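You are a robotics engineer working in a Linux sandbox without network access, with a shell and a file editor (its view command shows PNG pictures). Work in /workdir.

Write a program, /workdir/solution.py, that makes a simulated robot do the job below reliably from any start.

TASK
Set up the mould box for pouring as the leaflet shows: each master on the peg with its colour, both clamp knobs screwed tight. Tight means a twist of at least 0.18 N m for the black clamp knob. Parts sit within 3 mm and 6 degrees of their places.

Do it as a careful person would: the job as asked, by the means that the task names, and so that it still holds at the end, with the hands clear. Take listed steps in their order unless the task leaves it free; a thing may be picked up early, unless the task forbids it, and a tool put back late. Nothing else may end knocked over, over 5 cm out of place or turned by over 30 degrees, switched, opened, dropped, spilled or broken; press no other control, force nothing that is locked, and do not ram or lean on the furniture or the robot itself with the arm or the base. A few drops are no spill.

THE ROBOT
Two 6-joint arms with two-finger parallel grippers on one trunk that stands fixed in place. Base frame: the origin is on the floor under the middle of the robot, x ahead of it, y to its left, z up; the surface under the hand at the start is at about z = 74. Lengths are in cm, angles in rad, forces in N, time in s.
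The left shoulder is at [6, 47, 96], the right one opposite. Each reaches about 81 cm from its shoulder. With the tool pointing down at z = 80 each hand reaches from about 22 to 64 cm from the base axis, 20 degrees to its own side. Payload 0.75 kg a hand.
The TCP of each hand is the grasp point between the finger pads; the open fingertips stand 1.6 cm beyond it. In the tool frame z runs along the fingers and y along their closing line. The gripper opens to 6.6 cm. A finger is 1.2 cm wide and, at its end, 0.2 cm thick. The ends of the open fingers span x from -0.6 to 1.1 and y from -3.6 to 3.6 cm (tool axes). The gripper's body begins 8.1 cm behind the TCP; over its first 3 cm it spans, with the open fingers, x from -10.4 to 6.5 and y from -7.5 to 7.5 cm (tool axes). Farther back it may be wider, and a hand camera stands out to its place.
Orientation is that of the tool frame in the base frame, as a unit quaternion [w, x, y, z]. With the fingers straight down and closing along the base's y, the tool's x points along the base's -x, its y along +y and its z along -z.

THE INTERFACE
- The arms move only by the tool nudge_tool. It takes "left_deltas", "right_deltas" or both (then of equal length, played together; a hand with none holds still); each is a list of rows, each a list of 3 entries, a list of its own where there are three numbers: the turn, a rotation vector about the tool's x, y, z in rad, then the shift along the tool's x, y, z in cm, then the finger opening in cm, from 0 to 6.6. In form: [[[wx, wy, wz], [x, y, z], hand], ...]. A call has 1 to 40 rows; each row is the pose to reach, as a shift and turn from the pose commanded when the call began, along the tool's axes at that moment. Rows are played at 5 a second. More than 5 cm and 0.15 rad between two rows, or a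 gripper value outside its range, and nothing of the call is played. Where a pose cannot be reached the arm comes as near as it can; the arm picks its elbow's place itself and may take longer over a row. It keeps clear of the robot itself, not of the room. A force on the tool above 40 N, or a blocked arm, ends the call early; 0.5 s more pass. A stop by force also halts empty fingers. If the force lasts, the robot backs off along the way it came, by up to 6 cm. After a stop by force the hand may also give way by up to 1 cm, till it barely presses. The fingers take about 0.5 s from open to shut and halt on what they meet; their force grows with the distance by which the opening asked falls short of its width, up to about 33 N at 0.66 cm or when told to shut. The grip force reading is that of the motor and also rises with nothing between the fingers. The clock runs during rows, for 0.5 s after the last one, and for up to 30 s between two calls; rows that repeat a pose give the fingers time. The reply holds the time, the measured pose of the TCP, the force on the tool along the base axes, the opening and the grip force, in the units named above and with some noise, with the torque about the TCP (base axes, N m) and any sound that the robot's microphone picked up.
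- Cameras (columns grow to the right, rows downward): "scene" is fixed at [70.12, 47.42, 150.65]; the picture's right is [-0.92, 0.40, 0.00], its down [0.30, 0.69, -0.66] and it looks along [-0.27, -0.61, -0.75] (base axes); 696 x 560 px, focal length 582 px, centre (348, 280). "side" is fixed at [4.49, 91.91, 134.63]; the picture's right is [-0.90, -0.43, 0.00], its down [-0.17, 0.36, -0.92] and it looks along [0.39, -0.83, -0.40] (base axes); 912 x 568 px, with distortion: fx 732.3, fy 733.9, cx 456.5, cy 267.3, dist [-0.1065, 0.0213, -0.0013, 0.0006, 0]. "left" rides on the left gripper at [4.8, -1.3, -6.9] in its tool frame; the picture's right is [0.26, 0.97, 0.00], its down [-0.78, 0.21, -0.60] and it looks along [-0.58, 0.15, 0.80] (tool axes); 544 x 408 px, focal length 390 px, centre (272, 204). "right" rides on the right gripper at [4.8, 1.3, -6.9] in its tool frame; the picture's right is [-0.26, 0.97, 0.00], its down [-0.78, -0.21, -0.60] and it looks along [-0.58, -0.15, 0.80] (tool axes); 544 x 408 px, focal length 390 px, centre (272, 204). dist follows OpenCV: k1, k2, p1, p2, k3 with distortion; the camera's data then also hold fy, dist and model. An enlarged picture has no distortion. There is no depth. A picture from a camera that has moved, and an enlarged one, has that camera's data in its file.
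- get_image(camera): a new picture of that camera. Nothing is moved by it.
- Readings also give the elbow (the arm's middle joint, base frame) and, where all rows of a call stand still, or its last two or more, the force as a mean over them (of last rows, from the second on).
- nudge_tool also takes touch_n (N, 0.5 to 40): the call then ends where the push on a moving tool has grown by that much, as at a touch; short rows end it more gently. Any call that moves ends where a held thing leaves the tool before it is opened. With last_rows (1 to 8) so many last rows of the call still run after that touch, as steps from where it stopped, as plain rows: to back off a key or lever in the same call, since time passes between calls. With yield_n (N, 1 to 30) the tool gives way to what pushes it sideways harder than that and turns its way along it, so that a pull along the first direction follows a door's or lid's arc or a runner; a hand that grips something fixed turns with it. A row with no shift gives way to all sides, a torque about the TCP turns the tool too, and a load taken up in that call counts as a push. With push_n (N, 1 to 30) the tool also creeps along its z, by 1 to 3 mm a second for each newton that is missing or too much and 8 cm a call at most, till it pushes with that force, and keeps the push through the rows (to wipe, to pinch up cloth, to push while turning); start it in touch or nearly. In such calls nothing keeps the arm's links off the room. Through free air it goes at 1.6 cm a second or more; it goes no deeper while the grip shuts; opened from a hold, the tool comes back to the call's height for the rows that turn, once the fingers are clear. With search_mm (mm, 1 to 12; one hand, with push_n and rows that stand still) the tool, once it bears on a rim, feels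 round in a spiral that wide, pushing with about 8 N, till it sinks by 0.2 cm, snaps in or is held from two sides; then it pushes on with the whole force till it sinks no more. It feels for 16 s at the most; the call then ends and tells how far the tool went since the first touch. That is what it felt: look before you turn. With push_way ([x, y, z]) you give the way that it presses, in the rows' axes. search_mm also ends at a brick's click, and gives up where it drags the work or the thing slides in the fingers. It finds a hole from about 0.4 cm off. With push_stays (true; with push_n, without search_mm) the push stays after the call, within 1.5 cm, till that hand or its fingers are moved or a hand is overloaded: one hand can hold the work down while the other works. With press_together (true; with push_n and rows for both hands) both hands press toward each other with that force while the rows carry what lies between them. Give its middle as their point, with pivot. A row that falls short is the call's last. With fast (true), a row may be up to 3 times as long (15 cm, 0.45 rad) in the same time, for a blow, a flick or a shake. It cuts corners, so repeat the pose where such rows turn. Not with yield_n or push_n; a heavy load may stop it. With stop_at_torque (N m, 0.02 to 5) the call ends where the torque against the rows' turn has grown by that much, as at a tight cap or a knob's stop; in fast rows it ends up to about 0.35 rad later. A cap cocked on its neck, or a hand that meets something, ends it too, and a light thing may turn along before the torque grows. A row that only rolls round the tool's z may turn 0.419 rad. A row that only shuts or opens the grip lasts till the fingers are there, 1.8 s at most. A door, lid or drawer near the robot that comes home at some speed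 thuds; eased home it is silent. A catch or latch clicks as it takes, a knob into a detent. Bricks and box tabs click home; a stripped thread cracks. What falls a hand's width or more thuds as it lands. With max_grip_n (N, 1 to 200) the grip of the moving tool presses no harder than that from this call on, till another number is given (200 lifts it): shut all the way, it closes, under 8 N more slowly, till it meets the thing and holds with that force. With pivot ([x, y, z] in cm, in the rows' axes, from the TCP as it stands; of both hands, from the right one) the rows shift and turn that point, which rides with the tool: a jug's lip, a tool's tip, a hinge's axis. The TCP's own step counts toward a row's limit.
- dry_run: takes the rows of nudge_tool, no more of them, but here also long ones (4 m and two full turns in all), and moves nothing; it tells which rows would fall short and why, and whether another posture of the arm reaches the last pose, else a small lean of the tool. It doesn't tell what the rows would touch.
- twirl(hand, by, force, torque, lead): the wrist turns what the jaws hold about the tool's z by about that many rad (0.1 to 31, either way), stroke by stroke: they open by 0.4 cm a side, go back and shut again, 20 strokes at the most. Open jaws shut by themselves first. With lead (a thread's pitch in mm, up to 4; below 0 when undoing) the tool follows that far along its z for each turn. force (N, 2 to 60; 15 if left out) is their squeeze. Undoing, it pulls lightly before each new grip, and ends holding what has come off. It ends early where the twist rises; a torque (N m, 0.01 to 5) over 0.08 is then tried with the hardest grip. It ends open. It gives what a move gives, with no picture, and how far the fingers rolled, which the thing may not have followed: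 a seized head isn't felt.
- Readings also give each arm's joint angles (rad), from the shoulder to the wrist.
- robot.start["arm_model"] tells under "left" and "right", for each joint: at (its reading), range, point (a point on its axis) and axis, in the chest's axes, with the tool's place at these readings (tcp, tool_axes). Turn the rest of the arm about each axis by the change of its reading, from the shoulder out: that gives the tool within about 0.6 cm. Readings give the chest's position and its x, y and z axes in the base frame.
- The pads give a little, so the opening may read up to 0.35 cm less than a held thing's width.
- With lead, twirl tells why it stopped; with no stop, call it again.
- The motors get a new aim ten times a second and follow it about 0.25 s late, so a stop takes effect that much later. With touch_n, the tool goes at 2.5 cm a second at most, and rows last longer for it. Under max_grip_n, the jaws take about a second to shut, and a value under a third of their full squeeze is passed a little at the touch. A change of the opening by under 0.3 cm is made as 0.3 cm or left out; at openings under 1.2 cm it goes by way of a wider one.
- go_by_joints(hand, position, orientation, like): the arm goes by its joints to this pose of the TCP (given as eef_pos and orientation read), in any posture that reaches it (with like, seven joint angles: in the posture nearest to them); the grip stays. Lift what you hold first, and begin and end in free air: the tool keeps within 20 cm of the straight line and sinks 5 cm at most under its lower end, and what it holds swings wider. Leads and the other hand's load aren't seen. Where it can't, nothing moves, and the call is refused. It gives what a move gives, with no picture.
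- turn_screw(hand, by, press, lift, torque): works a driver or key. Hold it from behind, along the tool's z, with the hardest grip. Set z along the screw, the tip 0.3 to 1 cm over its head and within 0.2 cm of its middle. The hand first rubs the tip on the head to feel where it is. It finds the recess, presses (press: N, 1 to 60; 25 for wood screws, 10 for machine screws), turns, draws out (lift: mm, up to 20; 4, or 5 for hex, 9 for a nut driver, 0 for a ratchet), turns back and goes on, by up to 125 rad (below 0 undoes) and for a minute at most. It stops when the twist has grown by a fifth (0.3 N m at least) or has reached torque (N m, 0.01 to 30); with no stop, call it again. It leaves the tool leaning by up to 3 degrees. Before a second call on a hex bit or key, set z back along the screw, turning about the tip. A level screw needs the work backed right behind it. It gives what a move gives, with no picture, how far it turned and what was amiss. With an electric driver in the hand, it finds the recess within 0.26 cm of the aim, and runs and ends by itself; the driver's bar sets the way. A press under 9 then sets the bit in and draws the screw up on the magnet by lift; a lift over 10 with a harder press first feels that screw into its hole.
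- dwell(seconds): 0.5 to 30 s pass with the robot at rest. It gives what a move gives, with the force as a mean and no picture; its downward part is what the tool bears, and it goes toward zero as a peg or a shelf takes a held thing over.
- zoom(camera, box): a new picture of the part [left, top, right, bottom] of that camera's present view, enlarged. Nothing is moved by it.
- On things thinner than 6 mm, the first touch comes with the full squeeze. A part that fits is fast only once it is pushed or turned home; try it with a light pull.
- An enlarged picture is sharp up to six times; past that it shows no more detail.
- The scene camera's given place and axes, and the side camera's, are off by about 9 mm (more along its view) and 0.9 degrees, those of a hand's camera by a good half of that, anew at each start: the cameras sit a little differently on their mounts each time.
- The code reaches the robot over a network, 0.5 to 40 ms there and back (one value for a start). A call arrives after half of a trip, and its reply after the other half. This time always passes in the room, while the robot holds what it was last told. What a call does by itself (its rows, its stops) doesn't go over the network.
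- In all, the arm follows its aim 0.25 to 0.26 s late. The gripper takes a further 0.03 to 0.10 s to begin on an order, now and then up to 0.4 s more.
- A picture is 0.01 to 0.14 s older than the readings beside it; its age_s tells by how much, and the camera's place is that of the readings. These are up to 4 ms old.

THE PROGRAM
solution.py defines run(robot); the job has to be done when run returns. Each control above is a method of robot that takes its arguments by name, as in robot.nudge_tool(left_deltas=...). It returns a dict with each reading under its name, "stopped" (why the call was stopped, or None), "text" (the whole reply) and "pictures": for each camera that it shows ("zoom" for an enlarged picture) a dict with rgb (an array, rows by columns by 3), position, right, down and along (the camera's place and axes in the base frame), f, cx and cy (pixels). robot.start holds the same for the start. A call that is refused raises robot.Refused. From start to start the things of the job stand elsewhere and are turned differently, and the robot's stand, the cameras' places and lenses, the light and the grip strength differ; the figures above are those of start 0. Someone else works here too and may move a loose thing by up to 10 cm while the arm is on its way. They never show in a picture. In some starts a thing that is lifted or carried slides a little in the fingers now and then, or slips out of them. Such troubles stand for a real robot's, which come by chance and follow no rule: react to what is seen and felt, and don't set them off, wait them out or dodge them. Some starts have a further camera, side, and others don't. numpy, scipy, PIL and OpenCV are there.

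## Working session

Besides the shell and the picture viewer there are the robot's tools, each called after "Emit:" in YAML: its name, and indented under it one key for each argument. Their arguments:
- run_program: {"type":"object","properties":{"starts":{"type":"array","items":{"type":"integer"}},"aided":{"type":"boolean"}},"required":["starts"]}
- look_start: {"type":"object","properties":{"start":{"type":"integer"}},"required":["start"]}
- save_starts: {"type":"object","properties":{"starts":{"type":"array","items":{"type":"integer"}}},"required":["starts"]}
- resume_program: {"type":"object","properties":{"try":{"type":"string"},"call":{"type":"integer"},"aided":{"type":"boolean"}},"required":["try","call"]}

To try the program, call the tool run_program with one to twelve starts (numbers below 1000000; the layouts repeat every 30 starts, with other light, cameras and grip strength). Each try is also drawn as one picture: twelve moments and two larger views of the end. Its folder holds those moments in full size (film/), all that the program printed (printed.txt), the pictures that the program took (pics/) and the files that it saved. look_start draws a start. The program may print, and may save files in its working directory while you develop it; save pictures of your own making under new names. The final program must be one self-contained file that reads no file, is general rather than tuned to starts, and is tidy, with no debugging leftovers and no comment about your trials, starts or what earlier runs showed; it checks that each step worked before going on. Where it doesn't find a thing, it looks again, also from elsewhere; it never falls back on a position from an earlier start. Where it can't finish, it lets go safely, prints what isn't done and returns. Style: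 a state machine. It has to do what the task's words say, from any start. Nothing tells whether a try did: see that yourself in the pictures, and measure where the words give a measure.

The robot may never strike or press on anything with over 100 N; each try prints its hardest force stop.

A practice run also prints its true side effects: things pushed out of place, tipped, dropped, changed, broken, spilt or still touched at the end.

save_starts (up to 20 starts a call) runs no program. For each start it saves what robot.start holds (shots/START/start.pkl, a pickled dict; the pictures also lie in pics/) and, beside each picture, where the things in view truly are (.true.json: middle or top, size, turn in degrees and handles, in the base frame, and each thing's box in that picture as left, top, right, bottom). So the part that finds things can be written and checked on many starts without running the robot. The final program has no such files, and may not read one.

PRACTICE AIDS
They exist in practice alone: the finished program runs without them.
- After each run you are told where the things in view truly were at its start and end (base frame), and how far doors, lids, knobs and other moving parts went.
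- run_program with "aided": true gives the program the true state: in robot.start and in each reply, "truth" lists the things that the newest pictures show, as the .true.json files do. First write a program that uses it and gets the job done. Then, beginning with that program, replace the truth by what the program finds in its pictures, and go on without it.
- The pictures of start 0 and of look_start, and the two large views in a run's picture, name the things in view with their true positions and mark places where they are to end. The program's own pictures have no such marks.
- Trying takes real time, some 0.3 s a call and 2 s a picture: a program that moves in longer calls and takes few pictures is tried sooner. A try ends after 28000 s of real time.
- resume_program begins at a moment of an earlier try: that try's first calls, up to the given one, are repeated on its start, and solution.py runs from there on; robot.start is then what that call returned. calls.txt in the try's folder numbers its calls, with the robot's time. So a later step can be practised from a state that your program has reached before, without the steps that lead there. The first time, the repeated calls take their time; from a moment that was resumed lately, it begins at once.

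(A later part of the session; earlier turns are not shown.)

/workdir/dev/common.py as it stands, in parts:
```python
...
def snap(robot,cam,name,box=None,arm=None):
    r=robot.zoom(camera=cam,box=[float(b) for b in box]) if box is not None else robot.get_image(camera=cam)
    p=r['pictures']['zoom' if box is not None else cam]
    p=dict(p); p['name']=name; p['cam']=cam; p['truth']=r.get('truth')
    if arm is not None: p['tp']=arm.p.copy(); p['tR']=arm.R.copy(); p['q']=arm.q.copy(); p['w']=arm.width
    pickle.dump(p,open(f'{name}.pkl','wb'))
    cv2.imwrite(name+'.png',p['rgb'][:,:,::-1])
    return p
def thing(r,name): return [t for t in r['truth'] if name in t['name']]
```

```bash
cd /workdir; cut -c1-175 runs/005_start2/printed.txt | head -82; python3 -c "
import cv2,numpy as np
d='runs/005_start2/'
ims=[cv2.imread(d+f'v{i}.png') for i in range(5)]; ims.append(ims[0]*0)
cv2.imwrite('pics/a.png',np.vstack([np.hstack(ims[:3]),np.hstack(ims[3:])]))"
```

```text
go         t=1.8 cmd [ 42. -30.  88.] p [ 42.08 -29.78  88.35] err [0.08 0.22 0.35] rot [ 0.23 -0.34 -0.11] F [0.2 0.1 1.8] w 6.6 0.0 None
dwell      t=3.3 cmd [ 42. -30.  88.] p [ 42.11 -29.79  88.29] err [0.11 0.21 0.29] rot [ 0.23 -0.34  0.  ] F [0.  0.4 1.6] w 6.6 0.1 None
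dwell      t=4.8 cmd [ 42. -30.  88.] p [ 42.1  -29.8   88.26] err [0.1  0.2  0.26] rot [ 0.23 -0.34  0.  ] F [0.1 1.3 1.7] w 6.6 0.0 None
dwell      t=6.3 cmd [ 42. -30.  88.] p [ 42.04 -29.81  88.23] err [0.04 0.19 0.23] rot [ 0.23 -0.34 -0.11] F [-0.4  0.1  1. ] w 6.6 0.1 None
ax0 0.1    t=7.1 cmd [ 42.1 -30.   88. ] p [ 42.04 -29.82  88.17] err [-0.06  0.18  0.17] rot [ 0.11 -0.34 -0.11] F [-1.5 -0.4  0.1] w 6.6 0.1 None
ax0 0.1    t=7.8 cmd [ 42.2 -30.   88. ] p [ 42.06 -29.86  88.16] err [-0.14  0.14  0.16] rot [ 0.11 -0.34  0.  ] F [-2.6 -0.5 -0.5] w 6.6 0.0 None
ax0 0.1    t=8.5 cmd [ 42.3 -30.   88. ] p [ 42.02 -29.89  88.04] err [-0.28  0.11  0.04] rot [0. 0. 0.] F [-3.4 -2.2  0.6] w 6.6 0.0 None
ax0 0.1    t=9.3 cmd [ 42.4 -30.   88. ] p [ 42.17 -29.87  88.12] err [-0.23  0.13  0.12] rot [ 0.   -0.11  0.  ] F [-3.1 -0.8 -0.8] w 6.6 0.0 None
ax0 0.1    t=10.0 cmd [ 42.5 -30.   88. ] p [ 42.2  -29.91  88.09] err [-0.3   0.09  0.09] rot [0. 0. 0.] F [-3.7 -1.5 -0.5] w 6.6 0.0 None
ax0 0.1    t=10.7 cmd [ 42.6 -30.   88. ] p [ 42.4  -29.85  88.15] err [-0.2   0.15  0.15] rot [ 0.   -0.11  0.  ] F [-3.2 -1.4  0. ] w 6.6 0.1 None
ax0 0.1    t=11.4 cmd [ 42.7 -30.   88. ] p [ 42.54 -29.84  88.15] err [-0.16  0.16  0.15] rot [ 0.   -0.11  0.  ] F [-3.  -1.6  0.4] w 6.6 0.1 None
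ax0 0.1    t=12.2 cmd [ 42.8 -30.   88. ] p [ 42.6  -29.87  88.15] err [-0.2   0.13  0.15] rot [ 0.   -0.11  0.  ] F [-3.2 -1.1 -0.6] w 6.6 0.1 None
ax0 -0.1   t=12.9 cmd [ 42.7 -30.   88. ] p [ 42.61 -29.87  88.16] err [-0.09  0.13  0.16] rot [ 0.   -0.11  0.  ] F [-4.1 -1.2 -0.1] w 6.6 0.1 None
ax0 -0.1   t=13.6 cmd [ 42.6 -30.   88. ] p [ 42.63 -29.87  88.16] err [0.03 0.13 0.16] rot [ 0.11 -0.11  0.  ] F [-2.3 -0.1  0.2] w 6.6 0.1 None
ax0 -0.1   t=14.4 cmd [ 42.5 -30.   88. ] p [ 42.63 -29.87  88.16] err [0.13 0.13 0.16] rot [ 0.   -0.11  0.  ] F [-0.9 -0.2  0.2] w 6.6 0.1 None
ax0 -0.1   t=15.1 cmd [ 42.4 -30.   88. ] p [ 42.59 -29.89  88.13] err [0.19 0.11 0.13] rot [0. 0. 0.] F [2.2 1.5 0.9] w 6.6 0.1 None
ax0 -0.1   t=15.8 cmd [ 42.3 -30.   88. ] p [ 42.53 -29.91  88.07] err [0.23 0.09 0.07] rot [0.   0.11 0.  ] F [ 3.6  1.6 -0.7] w 6.6 0.0 None
ax0 -0.1   t=16.5 cmd [ 42.2 -30.   88. ] p [ 42.35 -29.96  87.93] err [ 0.15  0.04 -0.07] rot [-0.11  0.34  0.  ] F [2.6 1.3 0.3] w 6.6 0.0 None
ax0 -0.1   t=17.3 cmd [ 42.1 -30.   88. ] p [ 42.13 -30.1   87.72] err [ 0.03 -0.1  -0.28] rot [-0.34  0.57  0.  ] F [ 3.1  1.1 -0.6] w 6.6 0.1 None
ax0 -0.1   t=18.0 cmd [ 42. -30.  88.] p [ 42.1  -30.11  87.67] err [ 0.1  -0.11 -0.33] rot [-0.34  0.57  0.  ] F [ 4.   1.  -0.8] w 6.6 0.0 None
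ax0 -0.1   t=18.7 cmd [ 41.9 -30.   88. ] p [ 41.94 -30.1   87.54] err [ 0.04 -0.1  -0.46] rot [-0.34  0.8  -0.11] F [ 4.2  2.2 -0.3] w 6.6 0.2 None
ax0 -0.1   t=19.4 cmd [ 41.8 -30.   88. ] p [ 41.88 -30.03  87.58] err [ 0.08 -0.03 -0.42] rot [-0.34  0.69 -0.11] F [ 3.2  1.  -1.2] w 6.6 0.0 None
ax0 -0.1   t=20.2 cmd [ 41.7 -30.   88. ] p [ 41.81 -30.05  87.55] err [ 0.11 -0.05 -0.45] rot [-0.34  0.8  -0.11] F [ 4.1  1.5 -1.2] w 6.6 0.0 None
ax0 -0.1   t=20.9 cmd [ 41.6 -30.   88. ] p [ 41.75 -30.    87.59] err [ 0.15  0.   -0.41] rot [-0.34  0.8  -0.11] F [ 3.8  2.6 -2.4] w 6.6 0.1 None
ax0 0.5    t=21.6 cmd [ 42.1 -30.   88. ] p [ 41.89 -29.93  87.67] err [-0.21  0.07 -0.33] rot [-0.34  0.46 -0.11] F [-1.7 -0.8 -1.4] w 6.6 0.1 None
ax0 0.5    t=22.4 cmd [ 42.6 -30.   88. ] p [ 42.38 -29.74  88.1 ] err [-0.22  0.26  0.1 ] rot [ 0.   -0.11  0.  ] F [-3.3 -2.2 -0.4] w 6.6 0.1 None
ax0 -0.5   t=23.1 cmd [ 42.1 -30.   88. ] p [ 42.2  -29.85  87.92] err [ 0.1   0.15 -0.08] rot [-0.11  0.23  0.  ] F [ 2.6  1.2 -0.1] w 6.6 0.1 None
ax0 -0.5   t=23.8 cmd [ 41.6 -30.   88. ] p [ 41.64 -30.03  87.42] err [ 0.04 -0.03 -0.58] rot [-0.34  0.8  -0.11] F [ 4.7  1.5 -1. ] w 6.6 0.1 None
ax1 0.1    t=24.5 cmd [ 41.6 -29.9  88. ] p [ 41.61 -29.97  87.45] err [ 0.01 -0.07 -0.55] rot [-0.34  0.8  -0.11] F [ 3.   1.7 -1.3] w 6.6 0.1 None
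ax1 0.1    t=25.3 cmd [ 41.6 -29.8  88. ] p [ 41.58 -29.89  87.44] err [-0.02 -0.09 -0.56] rot [-0.34  0.8  -0.11] F [ 1.8  1.5 -1.5] w 6.6 0.1 None
ax1 0.1    t=26.0 cmd [ 41.6 -29.7  88. ] p [ 41.56 -29.84  87.45] err [-0.04 -0.14 -0.55] rot [-0.34  0.8  -0.11] F [ 2.   0.9 -1.3] w 6.6 0.0 None
ax1 0.1    t=26.7 cmd [ 41.6 -29.6  88. ] p [ 41.53 -29.78  87.49] err [-0.07 -0.18 -0.51] rot [-0.34  0.8  -0.11] F [-1.4 -0.4 -1.4] w 6.6 0.0 None
ax1 0.1    t=27.4 cmd [ 41.6 -29.5  88. ] p [ 41.52 -29.74  87.5 ] err [-0.08 -0.24 -0.5 ] rot [-0.34  0.69 -0.11] F [ 0.3 -0.7 -1.5] w 6.6 0.1 None
ax1 0.1    t=28.2 cmd [ 41.6 -29.4  88. ] p [ 41.43 -29.59  87.51] err [-0.17 -0.19 -0.49] rot [-0.34  0.69 -0.11] F [ 0.  -0.8 -2.5] w 6.6 0.0 None
ax1 0.1    t=28.9 cmd [ 41.6 -29.3  88. ] p [ 41.42 -29.52  87.53] err [-0.18 -0.22 -0.47] rot [-0.34  0.69 -0.11] F [-0.3 -0.1 -1.2] w 6.6 0.1 None
ax1 0.1    t=29.6 cmd [ 41.6 -29.2  88. ] p [ 41.44 -29.3   87.64] err [-0.16 -0.1  -0.36] rot [-0.34  0.57 -0.11] F [-0.2 -0.7 -1.7] w 6.6 0.0 None
ax1 -0.1   t=30.4 cmd [ 41.6 -29.3  88. ] p [ 41.44 -29.3   87.66] err [-0.16 -0.   -0.34] rot [-0.34  0.57 -0.11] F [ 0.8 -0.1  0.3] w 6.6 0.1 None
ax1 -0.1   t=31.1 cmd [ 41.6 -29.4  88. ] p [ 41.45 -29.29  87.67] err [-0.15  0.11 -0.33] rot [-0.34  0.57 -0.11] F [-0.4  0.9 -1.5] w 6.6 0.1 None
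ax1 -0.1   t=31.8 cmd [ 41.6 -29.5  88. ] p [ 41.47 -29.34  87.68] err [-0.13  0.16 -0.32] rot [-0.34  0.57  0.  ] F [ 1.8  1.  -1.3] w 6.6 0.1 None
ax1 -0.1   t=32.5 cmd [ 41.6 -29.6  88. ] p [ 41.51 -29.4   87.69] err [-0.09  0.2  -0.31] rot [-0.34  0.57  0.  ] F [ 3.7  1.6 -1.3] w 6.6 0.0 None
ax1 -0.1   t=33.3 cmd [ 41.6 -29.7  88. ] p [ 41.57 -29.55  87.68] err [-0.03  0.15 -0.32] rot [-0.34  0.57  0.  ] F [ 3.   0.4 -1.1] w 6.6 0.2 None
ax1 -0.1   t=34.0 cmd [ 41.6 -29.8  88. ] p [ 41.58 -29.58  87.67] err [-0.02  0.22 -0.33] rot [-0.34  0.57  0.  ] F [ 3.8  2.4 -0.2] w 6.6 0.1 None
ax1 -0.1   t=34.7 cmd [ 41.6 -29.9  88. ] p [ 41.61 -29.62  87.66] err [ 0.01  0.28 -0.34] rot [-0.34  0.57  0.  ] F [ 3.7  1.9 -0.5] w 6.6 0.0 None
ax1 -0.1   t=35.5 cmd [ 41.6 -30.   88. ] p [ 41.53 -29.76  87.57] err [-0.07  0.24 -0.43] rot [-0.34  0.57  0.  ] F [ 3.2  2.3 -0.2] w 6.6 0.0 None
ax1 -0.1   t=36.2 cmd [ 41.6 -30.1  88. ] p [ 41.58 -29.92  87.57] err [-0.02  0.18 -0.43] rot [-0.34  0.57  0.  ] F [ 3.7  2.2 -0.9] w 6.6 0.1 None
ax1 -0.1   t=36.9 cmd [ 41.6 -30.2  88. ] p [ 41.61 -29.94  87.54] err [ 0.01  0.26 -0.46] rot [-0.34  0.57  0.  ] F [ 3.5  1.7 -0.5] w 6.6 0.2 None
ax1 -0.1   t=37.6 cmd [ 41.6 -30.3  88. ] p [ 41.55 -30.16  87.41] err [-0.05  0.14 -0.59] rot [-0.34  0.8   0.  ] F [ 4.7  1.8 -0.9] w 6.6 0.0 None
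ax1 -0.1   t=38.4 cmd [ 41.6 -30.4  88. ] p [ 41.57 -30.2   87.41] err [-0.03  0.2  -0.59] rot [-0.34  0.8   0.  ] F [ 2.5  1.9 -1.3] w 6.6 0.1 None
ax1 0.5    t=39.1 cmd [ 41.6 -29.9  88. ] p [ 41.48 -30.05  87.43] err [-0.12 -0.15 -0.57] rot [-0.34  0.8   0.  ] F [ 1.7  1.1 -0.5] w 6.6 0.0 None
ax1 0.5    t=39.8 cmd [ 41.6 -29.4  88. ] p [ 41.34 -29.65  87.46] err [-0.26 -0.25 -0.54] rot [-0.34  0.69  0.  ] F [-1.1 -2.  -1.2] w 6.6 0.0 None
ax1 -0.5   t=40.5 cmd [ 41.6 -29.9  88. ] p [ 41.44 -29.82  87.5 ] err [-0.16  0.08 -0.5 ] rot [-0.34  0.69  0.  ] F [ 3.1  1.6 -0.7] w 6.6 0.1 None
ax1 -0.5   t=41.3 cmd [ 41.6 -30.4  88. ] p [ 41.64 -30.25  87.5 ] err [ 0.04  0.15 -0.5 ] rot [-0.34  0.69 -0.11] F [ 3.1  2.  -1.5] w 6.6 0.0 None
ax2 0.1    t=42.0 cmd [ 41.6 -30.4  88.1] p [ 41.65 -30.29  87.51] err [ 0.05  0.11 -0.59] rot [-0.34  0.69  0.  ] F [ 3.7  1.3 -1.5] w 6.6 0.1 None
ax2 0.1    t=42.7 cmd [ 41.6 -30.4  88.2] p [ 41.63 -30.29  87.57] err [ 0.03  0.11 -0.63] rot [-0.34  0.57  0.  ] F [ 3.6  2.3 -1.6] w 6.6 0.0 None
ax2 0.1    t=43.5 cmd [ 41.6 -30.4  88.3] p [ 41.6  -30.31  87.62] err [ 0.    0.09 -0.68] rot [-0.34  0.69  0.  ] F [ 3.3  2.3 -2.4] w 6.6 0.1 None
ax2 0.1    t=44.2 cmd [ 41.6 -30.4  88.4] p [ 41.57 -30.36  87.77] err [-0.03  0.04 -0.63] rot [-0.34  0.69  0.  ] F [ 2.3  1.6 -2.7] w 6.6 0.0 None
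ax2 0.1    t=44.9 cmd [ 41.6 -30.4  88.5] p [ 41.56 -30.36  87.78] err [-0.04  0.04 -0.72] rot [-0.34  0.69  0.  ] F [ 3.4  1.4 -2.1] w 6.6 0.1 None
ax2 0.1    t=45.6 cmd [ 41.6 -30.4  88.6] p [ 41.46 -30.38  87.83] err [-0.14  0.02 -0.77] rot [-0.34  0.92  0.  ] F [ 2.   1.  -1.7] w 6.6 0.0 None
ax2 0.1    t=46.4 cmd [ 41.6 -30.4  88.7] p [ 41.41 -30.43  87.93] err [-0.19 -0.03 -0.77] rot [-0.46  1.03  0.  ] F [ 0.5  0.6 -1.8] w 6.6 0.1 None
ax2 0.1    t=47.1 cmd [ 41.6 -30.4  88.8] p [ 41.39 -30.42  88.11] err [-0.21 -0.02 -0.69] rot [-0.34  0.92  0.  ] F [ 2.5  0.2 -2.4] w 6.6 0.0 None
ax2 -0.1   t=47.8 cmd [ 41.6 -30.4  88.7] p [ 41.39 -30.42  88.13] err [-0.21 -0.02 -0.57] rot [-0.34  0.92  0.  ] F [ 1.   1.2 -2.3] w 6.6 0.1 None
ax2 -0.1   t=48.6 cmd [ 41.6 -30.4  88.6] p [ 41.4  -30.41  88.14] err [-0.2  -0.01 -0.46] rot [-0.34  0.92  0.  ] F [ 2.   1.6 -1. ] w 6.6 0.1 None
ax2 -0.1   t=49.3 cmd [ 41.6 -30.4  88.5] p [ 41.44 -30.39  88.15] err [-0.16  0.01 -0.35] rot [-0.34  0.69  0.  ] F [ 2.1  1.5 -1.3] w 6.6 0.0 None
ax2 -0.1   t=50.0 cmd [ 41.6 -30.4  88.4] p [ 41.49 -30.35  88.16] err [-0.11  0.05 -0.24] rot [-0.34  0.57  0.  ] F [ 2.7  1.2 -0.8] w 6.6 0.0 None
ax2 -0.1   t=50.8 cmd [ 41.6 -30.4  88.3] p [ 41.53 -30.33  88.16] err [-0.07  0.07 -0.14] rot [-0.23  0.46  0.  ] F [ 1.2  1.1 -0.7] w 6.6 0.0 None
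ax2 -0.1   t=51.5 cmd [ 41.6 -30.4  88.2] p [ 41.59 -30.35  88.15] err [-0.01  0.05 -0.05] rot [-0.11  0.34  0.  ] F [1.3 0.7 0.1] w 6.6 0.1 None
ax2 -0.1   t=52.2 cmd [ 41.6 -30.4  88.1] p [ 41.64 -30.32  88.13] err [0.04 0.08 0.03] rot [-0.11  0.11  0.  ] F [2.3 1.9 1.6] w 6.6 0.1 None
ax2 -0.1   t=52.9 cmd [ 41.6 -30.4  88. ] p [ 41.67 -30.29  88.13] err [0.07 0.11 0.13] rot [0. 0. 0.] F [0.7 0.8 0.5] w 6.6 0.1 None
ax2 -0.1   t=53.6 cmd [ 41.6 -30.4  87.9] p [ 41.67 -30.29  88.12] err [0.07 0.11 0.22] rot [0. 0. 0.] F [ 2.2 -0.1  1.3] w 6.6 0.0 None
ax2 -0.1   t=54.4 cmd [ 41.6 -30.4  87.8] p [ 41.75 -30.26  88.1 ] err [0.15 0.14 0.3 ] rot [ 0.11 -0.23  0.  ] F [0.2 0.2 1.7] w 6.6 0.1 None
ax2 -0.1   t=55.1 cmd [ 41.6 -30.4  87.7] p [ 41.76 -30.25  88.09] err [0.16 0.15 0.39] rot [ 0.11 -0.34  0.  ] F [1.  0.1 1.4] w 6.6 0.1 None
ax2 -0.1   t=55.8 cmd [ 41.6 -30.4  87.6] p [ 41.8  -30.23  88.08] err [0.2  0.17 0.48] rot [ 0.23 -0.34  0.  ] F [1.  0.2 1.8] w 6.6 0.0 None
ax2 0.5    t=56.6 cmd [ 41.6 -30.4  88.1] p [ 41.73 -30.27  88.06] err [ 0.13  0.13 -0.04] rot [ 0.11 -0.23  0.  ] F [0.4 0.8 0.1] w 6.6 0.1 None
ax2 0.5    t=57.3 cmd [ 41.6 -30.4  88.6] p [ 41.49 -30.36  88.08] err [-0.11  0.04 -0.52] rot [-0.23  0.46  0.  ] F [ 0.3  0.6 -0.8] w 6.6 0.1 None
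ax2 -0.5   t=58.0 cmd [ 41.6 -30.4  88.1] p [ 41.58 -30.33  88.06] err [-0.02  0.07 -0.04] rot [-0.11  0.23  0.  ] F [1.1 0.7 0.6] w 6.6 0.0 None
ax2 -0.5   t=58.7 cmd [ 41.6 -30.4  87.6] p [ 41.72 -30.28  88.01] err [0.12 0.12 0.41] rot [ 0.11 -0.23  0.  ] F [1.5 0.  2.2] w 6.6 0.1 None
go         t=59.9 cmd [ 42. -25.  92.] p [ 41.86 -25.03  92.08] err [-0.14 -0.03  0.08] rot [ 0.   -0.11  0.11] F [-3.4 -2.4  0.7] w 6.6 0.0 None
above rod  t=61.4 cmd [ 40.55 -15.51  88.  ] p [ 40.45 -15.85  88.11] err [-0.1  -0.34  0.11] rot [-0.46  0.23  0.11] F [-4.2 -3.3 -0.3] w 6.6 0.1 None
           t=62.2 cmd [ 40.64 -15.17  87.89] p [ 40.69 -15.45  87.97] err [ 0.05 -0.28  0.08] rot [-0.23  0.   -0.11] F [-3.  -2.8  0.3] w 6.6 0.1 None
down       t=63.9 cmd [ 40.64 -15.17  78.89] p [ 41.31 -14.81  81.35] err [0.67 0.36 2.46] rot [ 1.03 -1.26  1.49] F [-11.8 -12.7  35.5] w 6.37 0.1 None
grip       t=65.0 cmd [ 40.64 -15.17  78.89] p [ 41.95 -15.36  80.22] err [ 1.31 -0.19  1.33] rot [ 0.8  -1.6  -0.34] F [-0.2  0.2 -0.7] w 0.33 0.1 stopped in row 1 (right han
pull       t=66.0 cmd [ 39.64 -15.17  78.89] p [ 41.71 -15.61  80.22] err [ 2.07 -0.44  1.33] rot [ 1.03 -2.06 -1.03] F [9.9 6.  0.7] w 0.0 21.2 None
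```

View /workdir/pics/a.png

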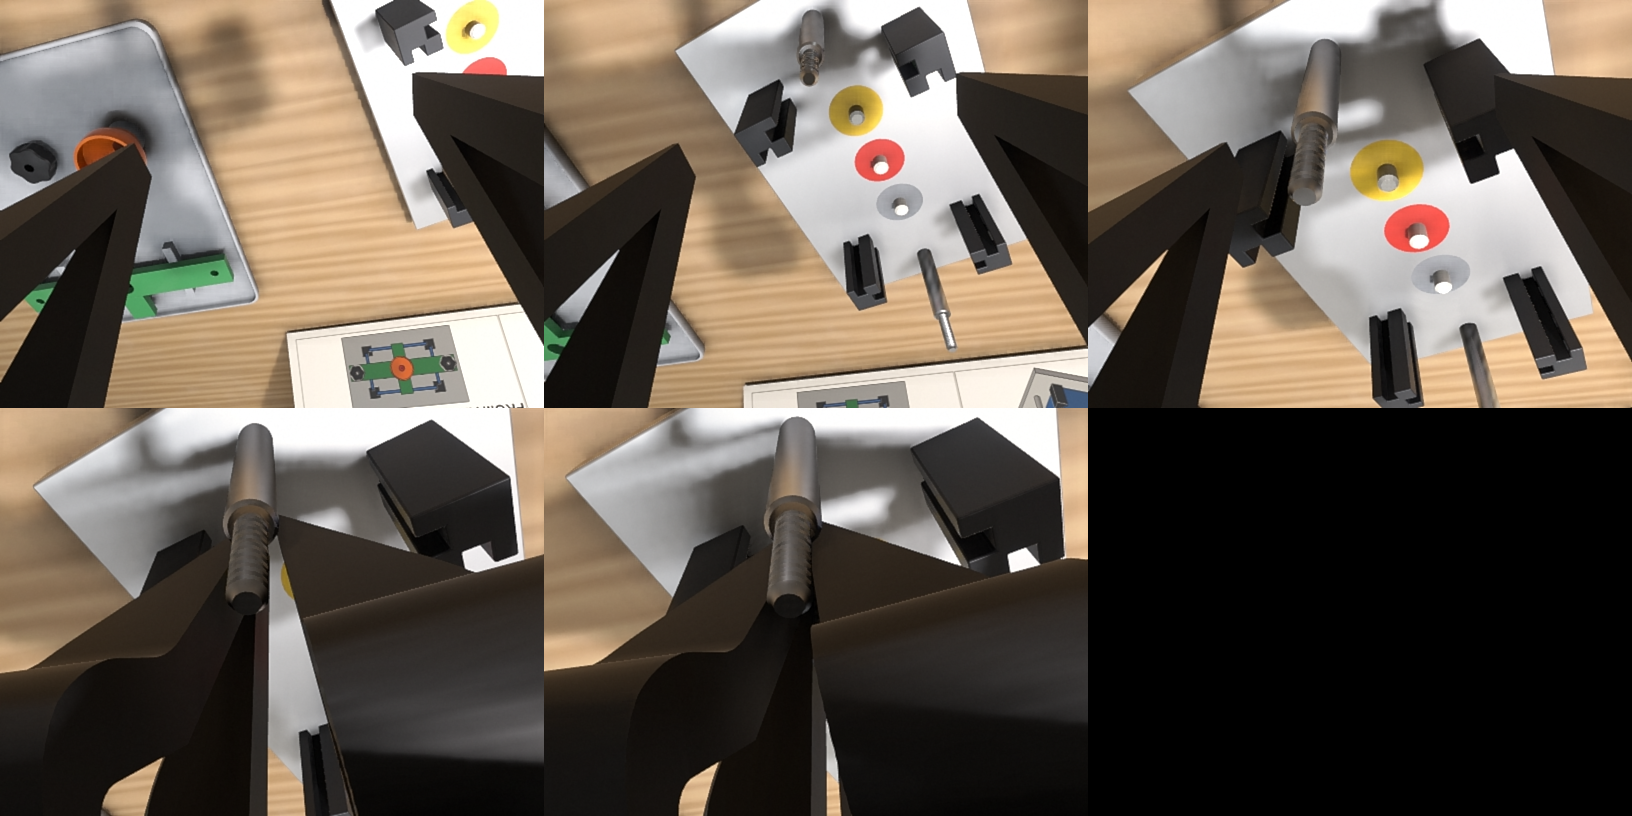

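```bash
cd /workdir; cat >> dev/common.py <<'E'
def proj(p,X):
    X=np.atleast_2d(X)-p['position']; z=X@p['along']; x=X@p['right']/z; y=X@p['down']/z
    if p.get('dist') is not None:
        k1,k2,p1,p2,k3=p['dist']; r=x*x+y*y; g=1+k1*r+k2*r*r+k3*r**3
        x,y=x*g+2*p1*x*y+p2*(r+2*x*x), y*g+p1*(r+2*y*y)+2*p2*x*y
    return np.c_[p['cx']+p['f']*x, p['cy']+p.get('fy',p['f'])*y]
def zbox(p,X,zoom):
    H,W=p['rgb'].shape[:2]; u=proj(p,X)[0]; w,h=W/zoom,H/zoom
    l=np.clip(u[0]-w/2,0,W-w); t=np.clip(u[1]-h/2,0,H-h)
    return [l,t,l+w,t+h]
E
cat > dev/t2.py <<'E'
def run(robot):
    s=robot.start
    for cam in ('scene','side'):
        p=s['pictures'][cam]
        for nm,size in (('base',26),('cross',26),('cup',5),('yellow tank',5),('short',12)):
            t=thing(s,nm)
            if not t: continue
            X=np.array(t[0]['centre']); d=np.linalg.norm(X-p['position'])
            zoom=min(6,p['rgb'].shape[1]/(size*p['f']/d))
            snap(robot,cam,f'{cam}_{nm.split()[0]}',zbox(p,X,zoom))
E
cat dev/common.py dev/t2.py > solution.py
```

```text
(no output)
```

Emit:
run_program:
  starts: [0,1,2,3,5,8,17,20]
  aided: true

```text
start 0: the program ran to its end; ended at 1 s after 10 calls; force stops 0; side effects: none; picture: runs/006_start0/film.png
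truly, at the start (base frame, cm): mould box base middle [50.5, -12.7, 78.4], turned -41.0 degrees; grey nozzle master middle [48.0, 5.8, 76.1], turned -90.0 degrees; red nose master middle [48.0, 18.2, 76.2], turned -90.0 degrees; yellow tank master middle [48.0, 12.0, 76.2], turned -90.0 degrees; long mould wall middle [66.0, 15.5, 77.0], turned -90.0 degrees; short mould wall middle [55.5, 17.5, 77.0], turned -90.0 degrees; long mould wall middle [61.0, 15.5, 77.0], turned -90.0 degrees; short mould wall middle [55.5, 7.5, 77.0], turned -90.0 degrees; green clamp cross middle [61.7, -43.3, 75.7], turned -83.0 degrees; orange pouring cup middle [48.0, -38.8, 76.3], turned -83.0 degrees; black clamp knob middle [48.8, -45.6, 75.2], turned -83.0 degrees; black clamp knob middle [49.6, -51.8, 75.2], turned -83.0 degrees; cream mould tray middle [56.0, 12.0, 74.7], turned -90.0 degrees; blue t-shirt middle [53.7, 40.8, 78.6], its own corners (two of the hem, then the upper outer ends) [[54.3, 43.5, 78.6], [44.5, 39.6, 74.1], [52.2, 43.3, 74.1], [60.3, 29.2, 74.1]], the middle of its top edge [52.7, 37.7, 74.7], 12% lying open
truly, at the end (base frame, cm): mould box base middle [50.5, -12.7, 78.4], turned -41.0 degrees; grey nozzle master middle [48.0, 5.8, 76.1], turned -90.0 degrees; red nose master middle [48.0, 18.2, 76.2], turned -90.0 degrees; yellow tank master middle [48.0, 12.0, 76.2], turned -90.0 degrees; long mould wall middle [66.0, 15.5, 77.0], turned -90.0 degrees; short mould wall middle [55.5, 17.5, 77.0], turned -90.0 degrees; long mould wall middle [61.0, 15.5, 77.0], turned -90.0 degrees; short mould wall middle [55.5, 7.5, 77.0], turned -90.0 degrees; green clamp cross middle [61.7, -43.3, 75.7], turned -83.0 degrees; orange pouring cup middle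 [48.0, -38.8, 76.3], turned -83.0 degrees; black clamp knob middle [48.8, -45.6, 75.2], turned -83.0 degrees; black clamp knob middle [49.6, -51.8, 75.2], turned -83.0 degrees; cream mould tray middle [56.0, 12.0, 74.7], turned -90.0 degrees; blue t-shirt middle [53.7, 40.8, 78.6], its own corners (two of the hem, then the upper outer ends) [[54.3, 43.5, 78.6], [44.5, 39.6, 74.1], [52.2, 43.3, 74.1], [60.3, 29.2, 74.1]], the middle of its top edge [52.7, 37.7, 74.7], 12% lying open

start 1: the program ran to its end; ended at 1 s after 10 calls; force stops 0; side effects: none; picture: runs/006_start1/film.png
truly, at the start (base frame, cm): mould box base middle [50.9, -9.0, 78.4], turned -84.0 degrees; grey nozzle master middle [48.0, 10.8, 76.1], turned -90.0 degrees; red nose master middle [48.0, 23.2, 76.2], turned -90.0 degrees; yellow tank master middle [48.0, 17.0, 76.2], turned -90.0 degrees; long mould wall middle [66.0, 20.5, 77.0], turned -90.0 degrees; short mould wall middle [55.5, 22.5, 77.0], turned -90.0 degrees; long mould wall middle [61.0, 20.5, 77.0], turned -90.0 degrees; short mould wall middle [55.5, 12.5, 77.0], turned -90.0 degrees; green clamp cross middle [61.3, -34.8, 75.7], turned -83.0 degrees; orange pouring cup middle [47.6, -30.5, 76.3], turned -82.0 degrees; black clamp knob middle [48.5, -37.3, 75.2], turned -83.0 degrees; black clamp knob middle [49.3, -43.4, 75.2], turned -83.0 degrees; cream mould tray middle [56.0, 17.0, 74.7], turned -90.0 degrees; grey mould tray middle [54.3, -35.7, 74.8], turned -83.0 degrees; blue t-shirt middle [53.7, 45.8, 78.6], its own corners (two of the hem, then the upper outer ends) [[54.2, 48.5, 78.6], [44.5, 44.6, 74.1], [52.1, 48.4, 74.1], [60.2, 34.3, 74.1]], the middle of its top edge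 [52.7, 42.7, 74.7], 12% lying open
truly, at the end (base frame, cm): mould box base middle [50.9, -9.0, 78.4], turned -84.0 degrees; grey nozzle master middle [48.0, 10.8, 76.1], turned -90.0 degrees; red nose master middle [48.0, 23.2, 76.2], turned -90.0 degrees; yellow tank master middle [48.0, 17.0, 76.2], turned -90.0 degrees; long mould wall middle [66.0, 20.5, 77.0], turned -90.0 degrees; short mould wall middle [55.5, 22.5, 77.0], turned -90.0 degrees; long mould wall middle [61.0, 20.5, 77.0], turned -90.0 degrees; short mould wall middle [55.5, 12.5, 77.0], turned -90.0 degrees; green clamp cross middle [61.3, -34.8, 75.7], turned -83.0 degrees; orange pouring cup middle [47.6, -30.5, 76.3], turned -82.0 degrees; black clamp knob middle [48.5, -37.3, 75.2], turned -83.0 degrees; black clamp knob middle [49.3, -43.4, 75.2], turned -83.0 degrees; cream mould tray middle [56.0, 17.0, 74.7], turned -90.0 degrees; grey mould tray middle [54.3, -35.7, 74.8], turned -83.0 degrees; blue t-shirt middle [53.7, 45.8, 78.6], its own corners (two of the hem, then the upper outer ends) [[54.2, 48.5, 78.6], [44.5, 44.6, 74.1], [52.1, 48.4, 74.1], [60.2, 34.3, 74.1]], the middle of its top edge [52.7, 42.7, 74.7], 12% lying open

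start 2: the program ran to its end; ended at 1 s after 10 calls; force stops 0; side effects: none; picture: runs/006_start2/film.png
truly, at the start (base frame, cm): mould box base middle [48.6, -13.5, 78.4], turned -166.0 degrees; grey nozzle master middle [48.0, 5.8, 76.1], turned -90.0 degrees; red nose master middle [48.0, 18.2, 76.2], turned -90.0 degrees; yellow tank master middle [48.0, 12.0, 76.2], turned -90.0 degrees; long mould wall middle [66.0, 15.5, 77.0], turned -90.0 degrees; short mould wall middle [55.5, 17.5, 77.0], turned -90.0 degrees; long mould wall middle [61.0, 15.5, 77.0], turned -90.0 degrees; short mould wall middle [55.5, 7.5, 77.0], turned -90.0 degrees; green clamp cross middle [61.0, -42.8, 75.7], turned -89.0 degrees; orange pouring cup middle [48.0, -37.0, 76.3], turned -89.0 degrees; black clamp knob middle [48.0, -43.8, 75.2], turned -89.0 degrees; black clamp knob middle [48.1, -50.0, 75.2], turned -89.0 degrees; grey mould tray middle [54.0, -42.9, 74.8], turned -89.0 degrees; cream mould tray middle [56.0, 12.0, 74.7], turned -90.0 degrees
truly, at the end (base frame, cm): mould box base middle [48.6, -13.5, 78.4], turned -166.0 degrees; grey nozzle master middle [48.0, 5.8, 76.1], turned -90.0 degrees; red nose master middle [48.0, 18.2, 76.2], turned -90.0 degrees; yellow tank master middle [48.0, 12.0, 76.2], turned -90.0 degrees; long mould wall middle [66.0, 15.5, 77.0], turned -90.0 degrees; short mould wall middle [55.5, 17.5, 77.0], turned -90.0 degrees; long mould wall middle [61.0, 15.5, 77.0], turned -90.0 degrees; short mould wall middle [55.5, 7.5, 77.0], turned -90.0 degrees; green clamp cross middle [61.0, -42.8, 75.7], turned -89.0 degrees; orange pouring cup middle [48.0, -37.0, 76.3], turned -89.0 degrees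; black clamp knob middle [48.0, -43.8, 75.2], turned -89.0 degrees; black clamp knob middle [48.1, -50.0, 75.2], turned -89.0 degrees; grey mould tray middle [54.0, -42.9, 74.8], turned -89.0 degrees; cream mould tray middle [56.0, 12.0, 74.7], turned -90.0 degrees

start 3: the program ran to its end; ended at 1 s after 10 calls; force stops 0; side effects: none; picture: runs/006_start3/film.png
truly, at the start (base frame, cm): mould box base middle [55.7, -2.4, 78.4], turned 27.0 degrees; grey nozzle master middle [48.0, 15.8, 76.1], turned -90.0 degrees; red nose master middle [48.0, 28.2, 76.2], turned -90.0 degrees; yellow tank master middle [48.0, 22.0, 76.2], turned -90.0 degrees; long mould wall middle [66.0, 25.5, 77.0], turned -90.0 degrees; short mould wall middle [55.5, 27.5, 77.0], turned -90.0 degrees; long mould wall middle [61.0, 25.5, 77.0], turned -90.0 degrees; short mould wall middle [55.5, 17.5, 77.0], turned -90.0 degrees; green clamp cross middle [61.0, -29.2, 75.7], turned -96.0 degrees; orange pouring cup middle [48.7, -21.8, 76.3], turned -96.0 degrees; black clamp knob middle [48.0, -28.6, 75.2], turned -96.0 degrees; black clamp knob middle [47.4, -34.8, 75.2], turned -96.0 degrees; cream mould tray middle [56.0, 22.0, 74.7], turned -90.0 degrees; grey mould tray middle [54.1, -28.4, 74.8], turned -96.0 degrees; blue t-shirt middle [53.7, 50.8, 78.6], its own corners (two of the hem, then the upper outer ends) [[54.3, 53.5, 78.6], [44.5, 49.6, 74.1], [52.2, 53.3, 74.1], [60.3, 39.2, 74.1]], the middle of its top edge [52.7, 47.7, 74.7], 12% lying open
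truly, at the end (base frame, cm): mould box base middle [55.7, -2.4, 78.4], turned 27.0 degrees; grey nozzle master middle [48.0, 15.8, 76.1], turned -90.0 degrees; red nose master middle [48.0, 28.2, 76.2], turned -90.0 degrees; yellow tank master middle [48.0, 22.0, 76.2], turned -90.0 degrees; long mould wall middle [66.0, 25.5, 77.0], turned -90.0 degrees; short mould wall middle [55.5, 27.5, 77.0], turned -90.0 degrees; long mould wall middle [61.0, 25.5, 77.0], turned -90.0 degrees; short mould wall middle [55.5, 17.5, 77.0], turned -90.0 degrees; green clamp cross middle [61.0, -29.2, 75.7], turned -96.0 degrees; orange pouring cup middle [48.7, -21.8, 76.3], turned -96.0 degrees; black clamp knob middle [48.0, -28.6, 75.2], turned -96.0 degrees; black clamp knob middle [47.4, -34.8, 75.2], turned -96.0 degrees; cream mould tray middle [56.0, 22.0, 74.7], turned -90.0 degrees; grey mould tray middle [54.1, -28.4, 74.8], turned -96.0 degrees; blue t-shirt middle [53.7, 50.8, 78.6], its own corners (two of the hem, then the upper outer ends) [[54.3, 53.5, 78.6], [44.5, 49.6, 74.1], [52.2, 53.3, 74.1], [60.3, 39.2, 74.1]], the middle of its top edge [52.7, 47.7, 74.7], 12% lying open

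start 5: the program ran to its end; ended at 1 s after 10 calls; force stops 0; side effects: none; picture: runs/006_start5/film.png
truly, at the start (base frame, cm): mould box base middle [54.7, 2.1, 78.4], turned 141.0 degrees; grey nozzle master middle [48.0, 20.8, 76.1], turned -90.0 degrees; red nose master middle [48.0, 33.2, 76.2], turned -90.0 degrees; yellow tank master middle [48.0, 27.0, 76.2], turned -90.0 degrees; long mould wall middle [66.0, 30.5, 77.0], turned -90.0 degrees; short mould wall middle [55.5, 32.5, 77.0], turned -90.0 degrees; long mould wall middle [61.0, 30.5, 77.0], turned -90.0 degrees; short mould wall middle [55.5, 22.5, 77.0], turned -90.0 degrees; green clamp cross middle [62.0, -23.4, 75.7], turned -87.0 degrees; orange pouring cup middle [48.7, -18.0, 76.3], turned -87.0 degrees; black clamp knob middle [49.1, -24.8, 75.2], turned -87.0 degrees; black clamp knob middle [49.3, -31.0, 75.2], turned -87.0 degrees; cream mould tray middle [56.0, 27.0, 74.7], turned -90.0 degrees
truly, at the end (base frame, cm): mould box base middle [54.7, 2.1, 78.4], turned 141.0 degrees; grey nozzle master middle [48.0, 20.8, 76.1], turned -90.0 degrees; red nose master middle [48.0, 33.2, 76.2], turned -90.0 degrees; yellow tank master middle [48.0, 27.0, 76.2], turned -90.0 degrees; long mould wall middle [66.0, 30.5, 77.0], turned -90.0 degrees; short mould wall middle [55.5, 32.5, 77.0], turned -90.0 degrees; long mould wall middle [61.0, 30.5, 77.0], turned -90.0 degrees; short mould wall middle [55.5, 22.5, 77.0], turned -90.0 degrees; green clamp cross middle [62.0, -23.4, 75.7], turned -87.0 degrees; orange pouring cup middle [48.7, -18.0, 76.3], turned -87.0 degrees; black clamp knob middle [49.1, -24.8, 75.2], turned -87.0 degrees;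 black clamp knob middle [49.3, -31.0, 75.2], turned -87.0 degrees; cream mould tray middle [56.0, 27.0, 74.7], turned -90.0 degrees

start 8: the program ran to its end; ended at 1 s after 10 calls; force stops 0; side effects: none; picture: runs/006_start8/film.png
truly, at the start (base frame, cm): mould box base middle [50.3, -3.1, 78.4], turned 46.0 degrees; grey nozzle master middle [48.0, 15.8, 76.1], turned -90.0 degrees; red nose master middle [48.0, 28.2, 76.2], turned -90.0 degrees; yellow tank master middle [48.0, 22.0, 76.2], turned -90.0 degrees; long mould wall middle [66.0, 25.5, 77.0], turned -90.0 degrees; short mould wall middle [55.5, 27.5, 77.0], turned -90.0 degrees; long mould wall middle [61.0, 25.5, 77.0], turned -90.0 degrees; short mould wall middle [55.5, 17.5, 77.0], turned -90.0 degrees; green clamp cross middle [62.2, -32.4, 75.7], turned -92.0 degrees; orange pouring cup middle [49.4, -26.0, 76.3], turned -92.0 degrees; black clamp knob middle [49.2, -32.8, 75.2], turned -92.0 degrees; black clamp knob middle [49.0, -39.0, 75.2], turned -92.0 degrees; cream mould tray middle [56.0, 22.0, 74.7], turned -90.0 degrees; grey mould tray middle [55.2, -32.2, 74.8], turned -92.0 degrees; blue t-shirt middle [53.7, 50.8, 78.6], its own corners (two of the hem, then the upper outer ends) [[54.3, 53.5, 78.6], [44.5, 49.6, 74.1], [52.2, 53.3, 74.1], [60.3, 39.2, 74.1]], the middle of its top edge [52.7, 47.7, 74.7], 12% lying open
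truly, at the end (base frame, cm): mould box base middle [50.3, -3.1, 78.4], turned 46.0 degrees; grey nozzle master middle [48.0, 15.8, 76.1], turned -90.0 degrees; red nose master middle [48.0, 28.2, 76.2], turned -90.0 degrees; yellow tank master middle [48.0, 22.0, 76.2], turned -90.0 degrees; long mould wall middle [66.0, 25.5, 77.0], turned -90.0 degrees; short mould wall middle [55.5, 27.5, 77.0], turned -90.0 degrees; long mould wall middle [61.0, 25.5, 77.0], turned -90.0 degrees; short mould wall middle [55.5, 17.5, 77.0], turned -90.0 degrees; green clamp cross middle [62.2, -32.4, 75.7], turned -92.0 degrees; orange pouring cup middle [49.4, -26.0, 76.3], turned -92.0 degrees; black clamp knob middle [49.2, -32.8, 75.2], turned -92.0 degrees; black clamp knob middle [49.0, -39.0, 75.2], turned -92.0 degrees; cream mould tray middle [56.0, 22.0, 74.7], turned -90.0 degrees; grey mould tray middle [55.2, -32.2, 74.8], turned -92.0 degrees; blue t-shirt middle [53.7, 50.8, 78.6], its own corners (two of the hem, then the upper outer ends) [[54.3, 53.5, 78.6], [44.5, 49.6, 74.1], [52.2, 53.3, 74.1], [60.3, 39.2, 74.1]], the middle of its top edge [52.7, 47.7, 74.7], 12% lying open

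start 17: the program ran to its end; ended at 1 s after 10 calls; force stops 0; side effects: none; picture: runs/006_start17/film.png
truly, at the start (base frame, cm): mould box base middle [51.4, -5.6, 78.4], turned -79.0 degrees; grey nozzle master middle [48.0, 15.8, 76.1], turned -90.0 degrees; red nose master middle [48.0, 28.2, 76.2], turned -90.0 degrees; yellow tank master middle [48.0, 22.0, 76.2], turned -90.0 degrees; long mould wall middle [66.0, 25.5, 77.0], turned -90.0 degrees; short mould wall middle [55.5, 27.5, 77.0], turned -90.0 degrees; long mould wall middle [61.0, 25.5, 77.0], turned -90.0 degrees; short mould wall middle [55.5, 17.5, 77.0], turned -90.0 degrees; green clamp cross middle [61.1, -31.4, 75.7], turned -83.0 degrees; orange pouring cup middle [47.5, -27.1, 76.3], turned -83.0 degrees; black clamp knob middle [48.3, -33.8, 75.2], turned -83.0 degrees; black clamp knob middle [49.1, -40.0, 75.2], turned -83.0 degrees; cream mould tray middle [56.0, 22.0, 74.7], turned -90.0 degrees
truly, at the end (base frame, cm): mould box base middle [51.4, -5.6, 78.4], turned -79.0 degrees; grey nozzle master middle [48.0, 15.8, 76.1], turned -90.0 degrees; red nose master middle [48.0, 28.2, 76.2], turned -90.0 degrees; yellow tank master middle [48.0, 22.0, 76.2], turned -90.0 degrees; long mould wall middle [66.0, 25.5, 77.0], turned -90.0 degrees; short mould wall middle [55.5, 27.5, 77.0], turned -90.0 degrees; long mould wall middle [61.0, 25.5, 77.0], turned -90.0 degrees; short mould wall middle [55.5, 17.5, 77.0], turned -90.0 degrees; green clamp cross middle [61.1, -31.4, 75.7], turned -83.0 degrees; orange pouring cup middle [47.5, -27.1, 76.3], turned -83.0 degrees; black clamp knob middle [48.3, -33.8, 75.2], turned -83.0 degrees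; black clamp knob middle [49.1, -40.0, 75.2], turned -83.0 degrees; cream mould tray middle [56.0, 22.0, 74.7], turned -90.0 degrees

start 20: the program ran to its end; ended at 1 s after 10 calls; force stops 0; side effects: none; picture: runs/006_start20/film.png
truly, at the start (base frame, cm): mould box base middle [52.7, 0.6, 78.4], turned -69.0 degrees; grey nozzle master middle [48.0, 20.8, 76.1], turned -90.0 degrees; red nose master middle [48.0, 33.2, 76.2], turned -90.0 degrees; yellow tank master middle [48.0, 27.0, 76.2], turned -90.0 degrees; long mould wall middle [66.0, 30.5, 77.0], turned -90.0 degrees; short mould wall middle [55.5, 32.5, 77.0], turned -90.0 degrees; long mould wall middle [61.0, 30.5, 77.0], turned -90.0 degrees; short mould wall middle [55.5, 22.5, 77.0], turned -90.0 degrees; green clamp cross middle [61.0, -30.6, 75.7], turned -99.0 degrees; orange pouring cup middle [49.1, -22.7, 76.3], turned -99.0 degrees; black clamp knob middle [48.1, -29.4, 75.2], turned -99.0 degrees; black clamp knob middle [47.1, -35.5, 75.2], turned -99.0 degrees; cream mould tray middle [56.0, 27.0, 74.7], turned -90.0 degrees; grey mould tray middle [54.1, -29.5, 74.8], turned -99.0 degrees
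truly, at the end (base frame, cm): mould box base middle [52.7, 0.6, 78.4], turned -69.0 degrees; grey nozzle master middle [48.0, 20.8, 76.1], turned -90.0 degrees; red nose master middle [48.0, 33.2, 76.2], turned -90.0 degrees; yellow tank master middle [48.0, 27.0, 76.2], turned -90.0 degrees; long mould wall middle [66.0, 30.5, 77.0], turned -90.0 degrees; short mould wall middle [55.5, 32.5, 77.0], turned -90.0 degrees; long mould wall middle [61.0, 30.5, 77.0], turned -90.0 degrees; short mould wall middle [55.5, 22.5, 77.0], turned -90.0 degrees; green clamp cross middle [61.0, -30.6, 75.7], turned -99.0 degrees; orange pouring cup middle [49.1, -22.7, 76.3], turned -99.0 degrees; black clamp knob middle [48.1, -29.4, 75.2], turned -99.0 degrees; black clamp knob middle [47.1, -35.5, 75.2], turned -99.0 degrees; cream mould tray middle [56.0, 27.0, 74.7], turned -90.0 degrees; grey mould tray middle [54.1, -29.5, 74.8], turned -99.0 degrees
```

```bash
cd /workdir; cat > dev/mont.py <<'E'
import sys,cv2,numpy as np,glob
def mont(ims,cols,w=None,out='/workdir/pics/a.png',labels=None):
    ims=[cv2.imread(i) if isinstance(i,str) else i for i in ims]
    w=w or ims[0].shape[1]; h=int(w*ims[0].shape[0]/ims[0].shape[1])
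    o=[]
    for k,i in enumerate(ims):
        s=min(w/i.shape[1],h/i.shape[0]); r=cv2.resize(i,(int(i.shape[1]*s),int(i.shape[0]*s)),interpolation=cv2.INTER_AREA if s<1 else cv2.INTER_CUBIC)
        c=np.zeros((h,w,3),np.uint8); c[:r.shape[0],:r.shape[1]]=r
        if labels: cv2.putText(c,str(labels[k]),(3,14),0,0.5,(0,0,255),1)
        o.append(c)
    while len(o)%cols:o.append(o[0]*0)
    cv2.imwrite(out,np.vstack([np.hstack(o[i:i+cols]) for i in range(0,len(o),cols)]))
if __name__=='__main__':
    f=sys.argv[3:]; mont(f,int(sys.argv[1]),int(sys.argv[2]),labels=[x[-28:] for x in f])
E
python3 dev/mont.py 3 696 runs/006_start{1,3,20}/scene_base.png runs/006_start{0,2,17}/side_base.png
```

```text
(no output)
```

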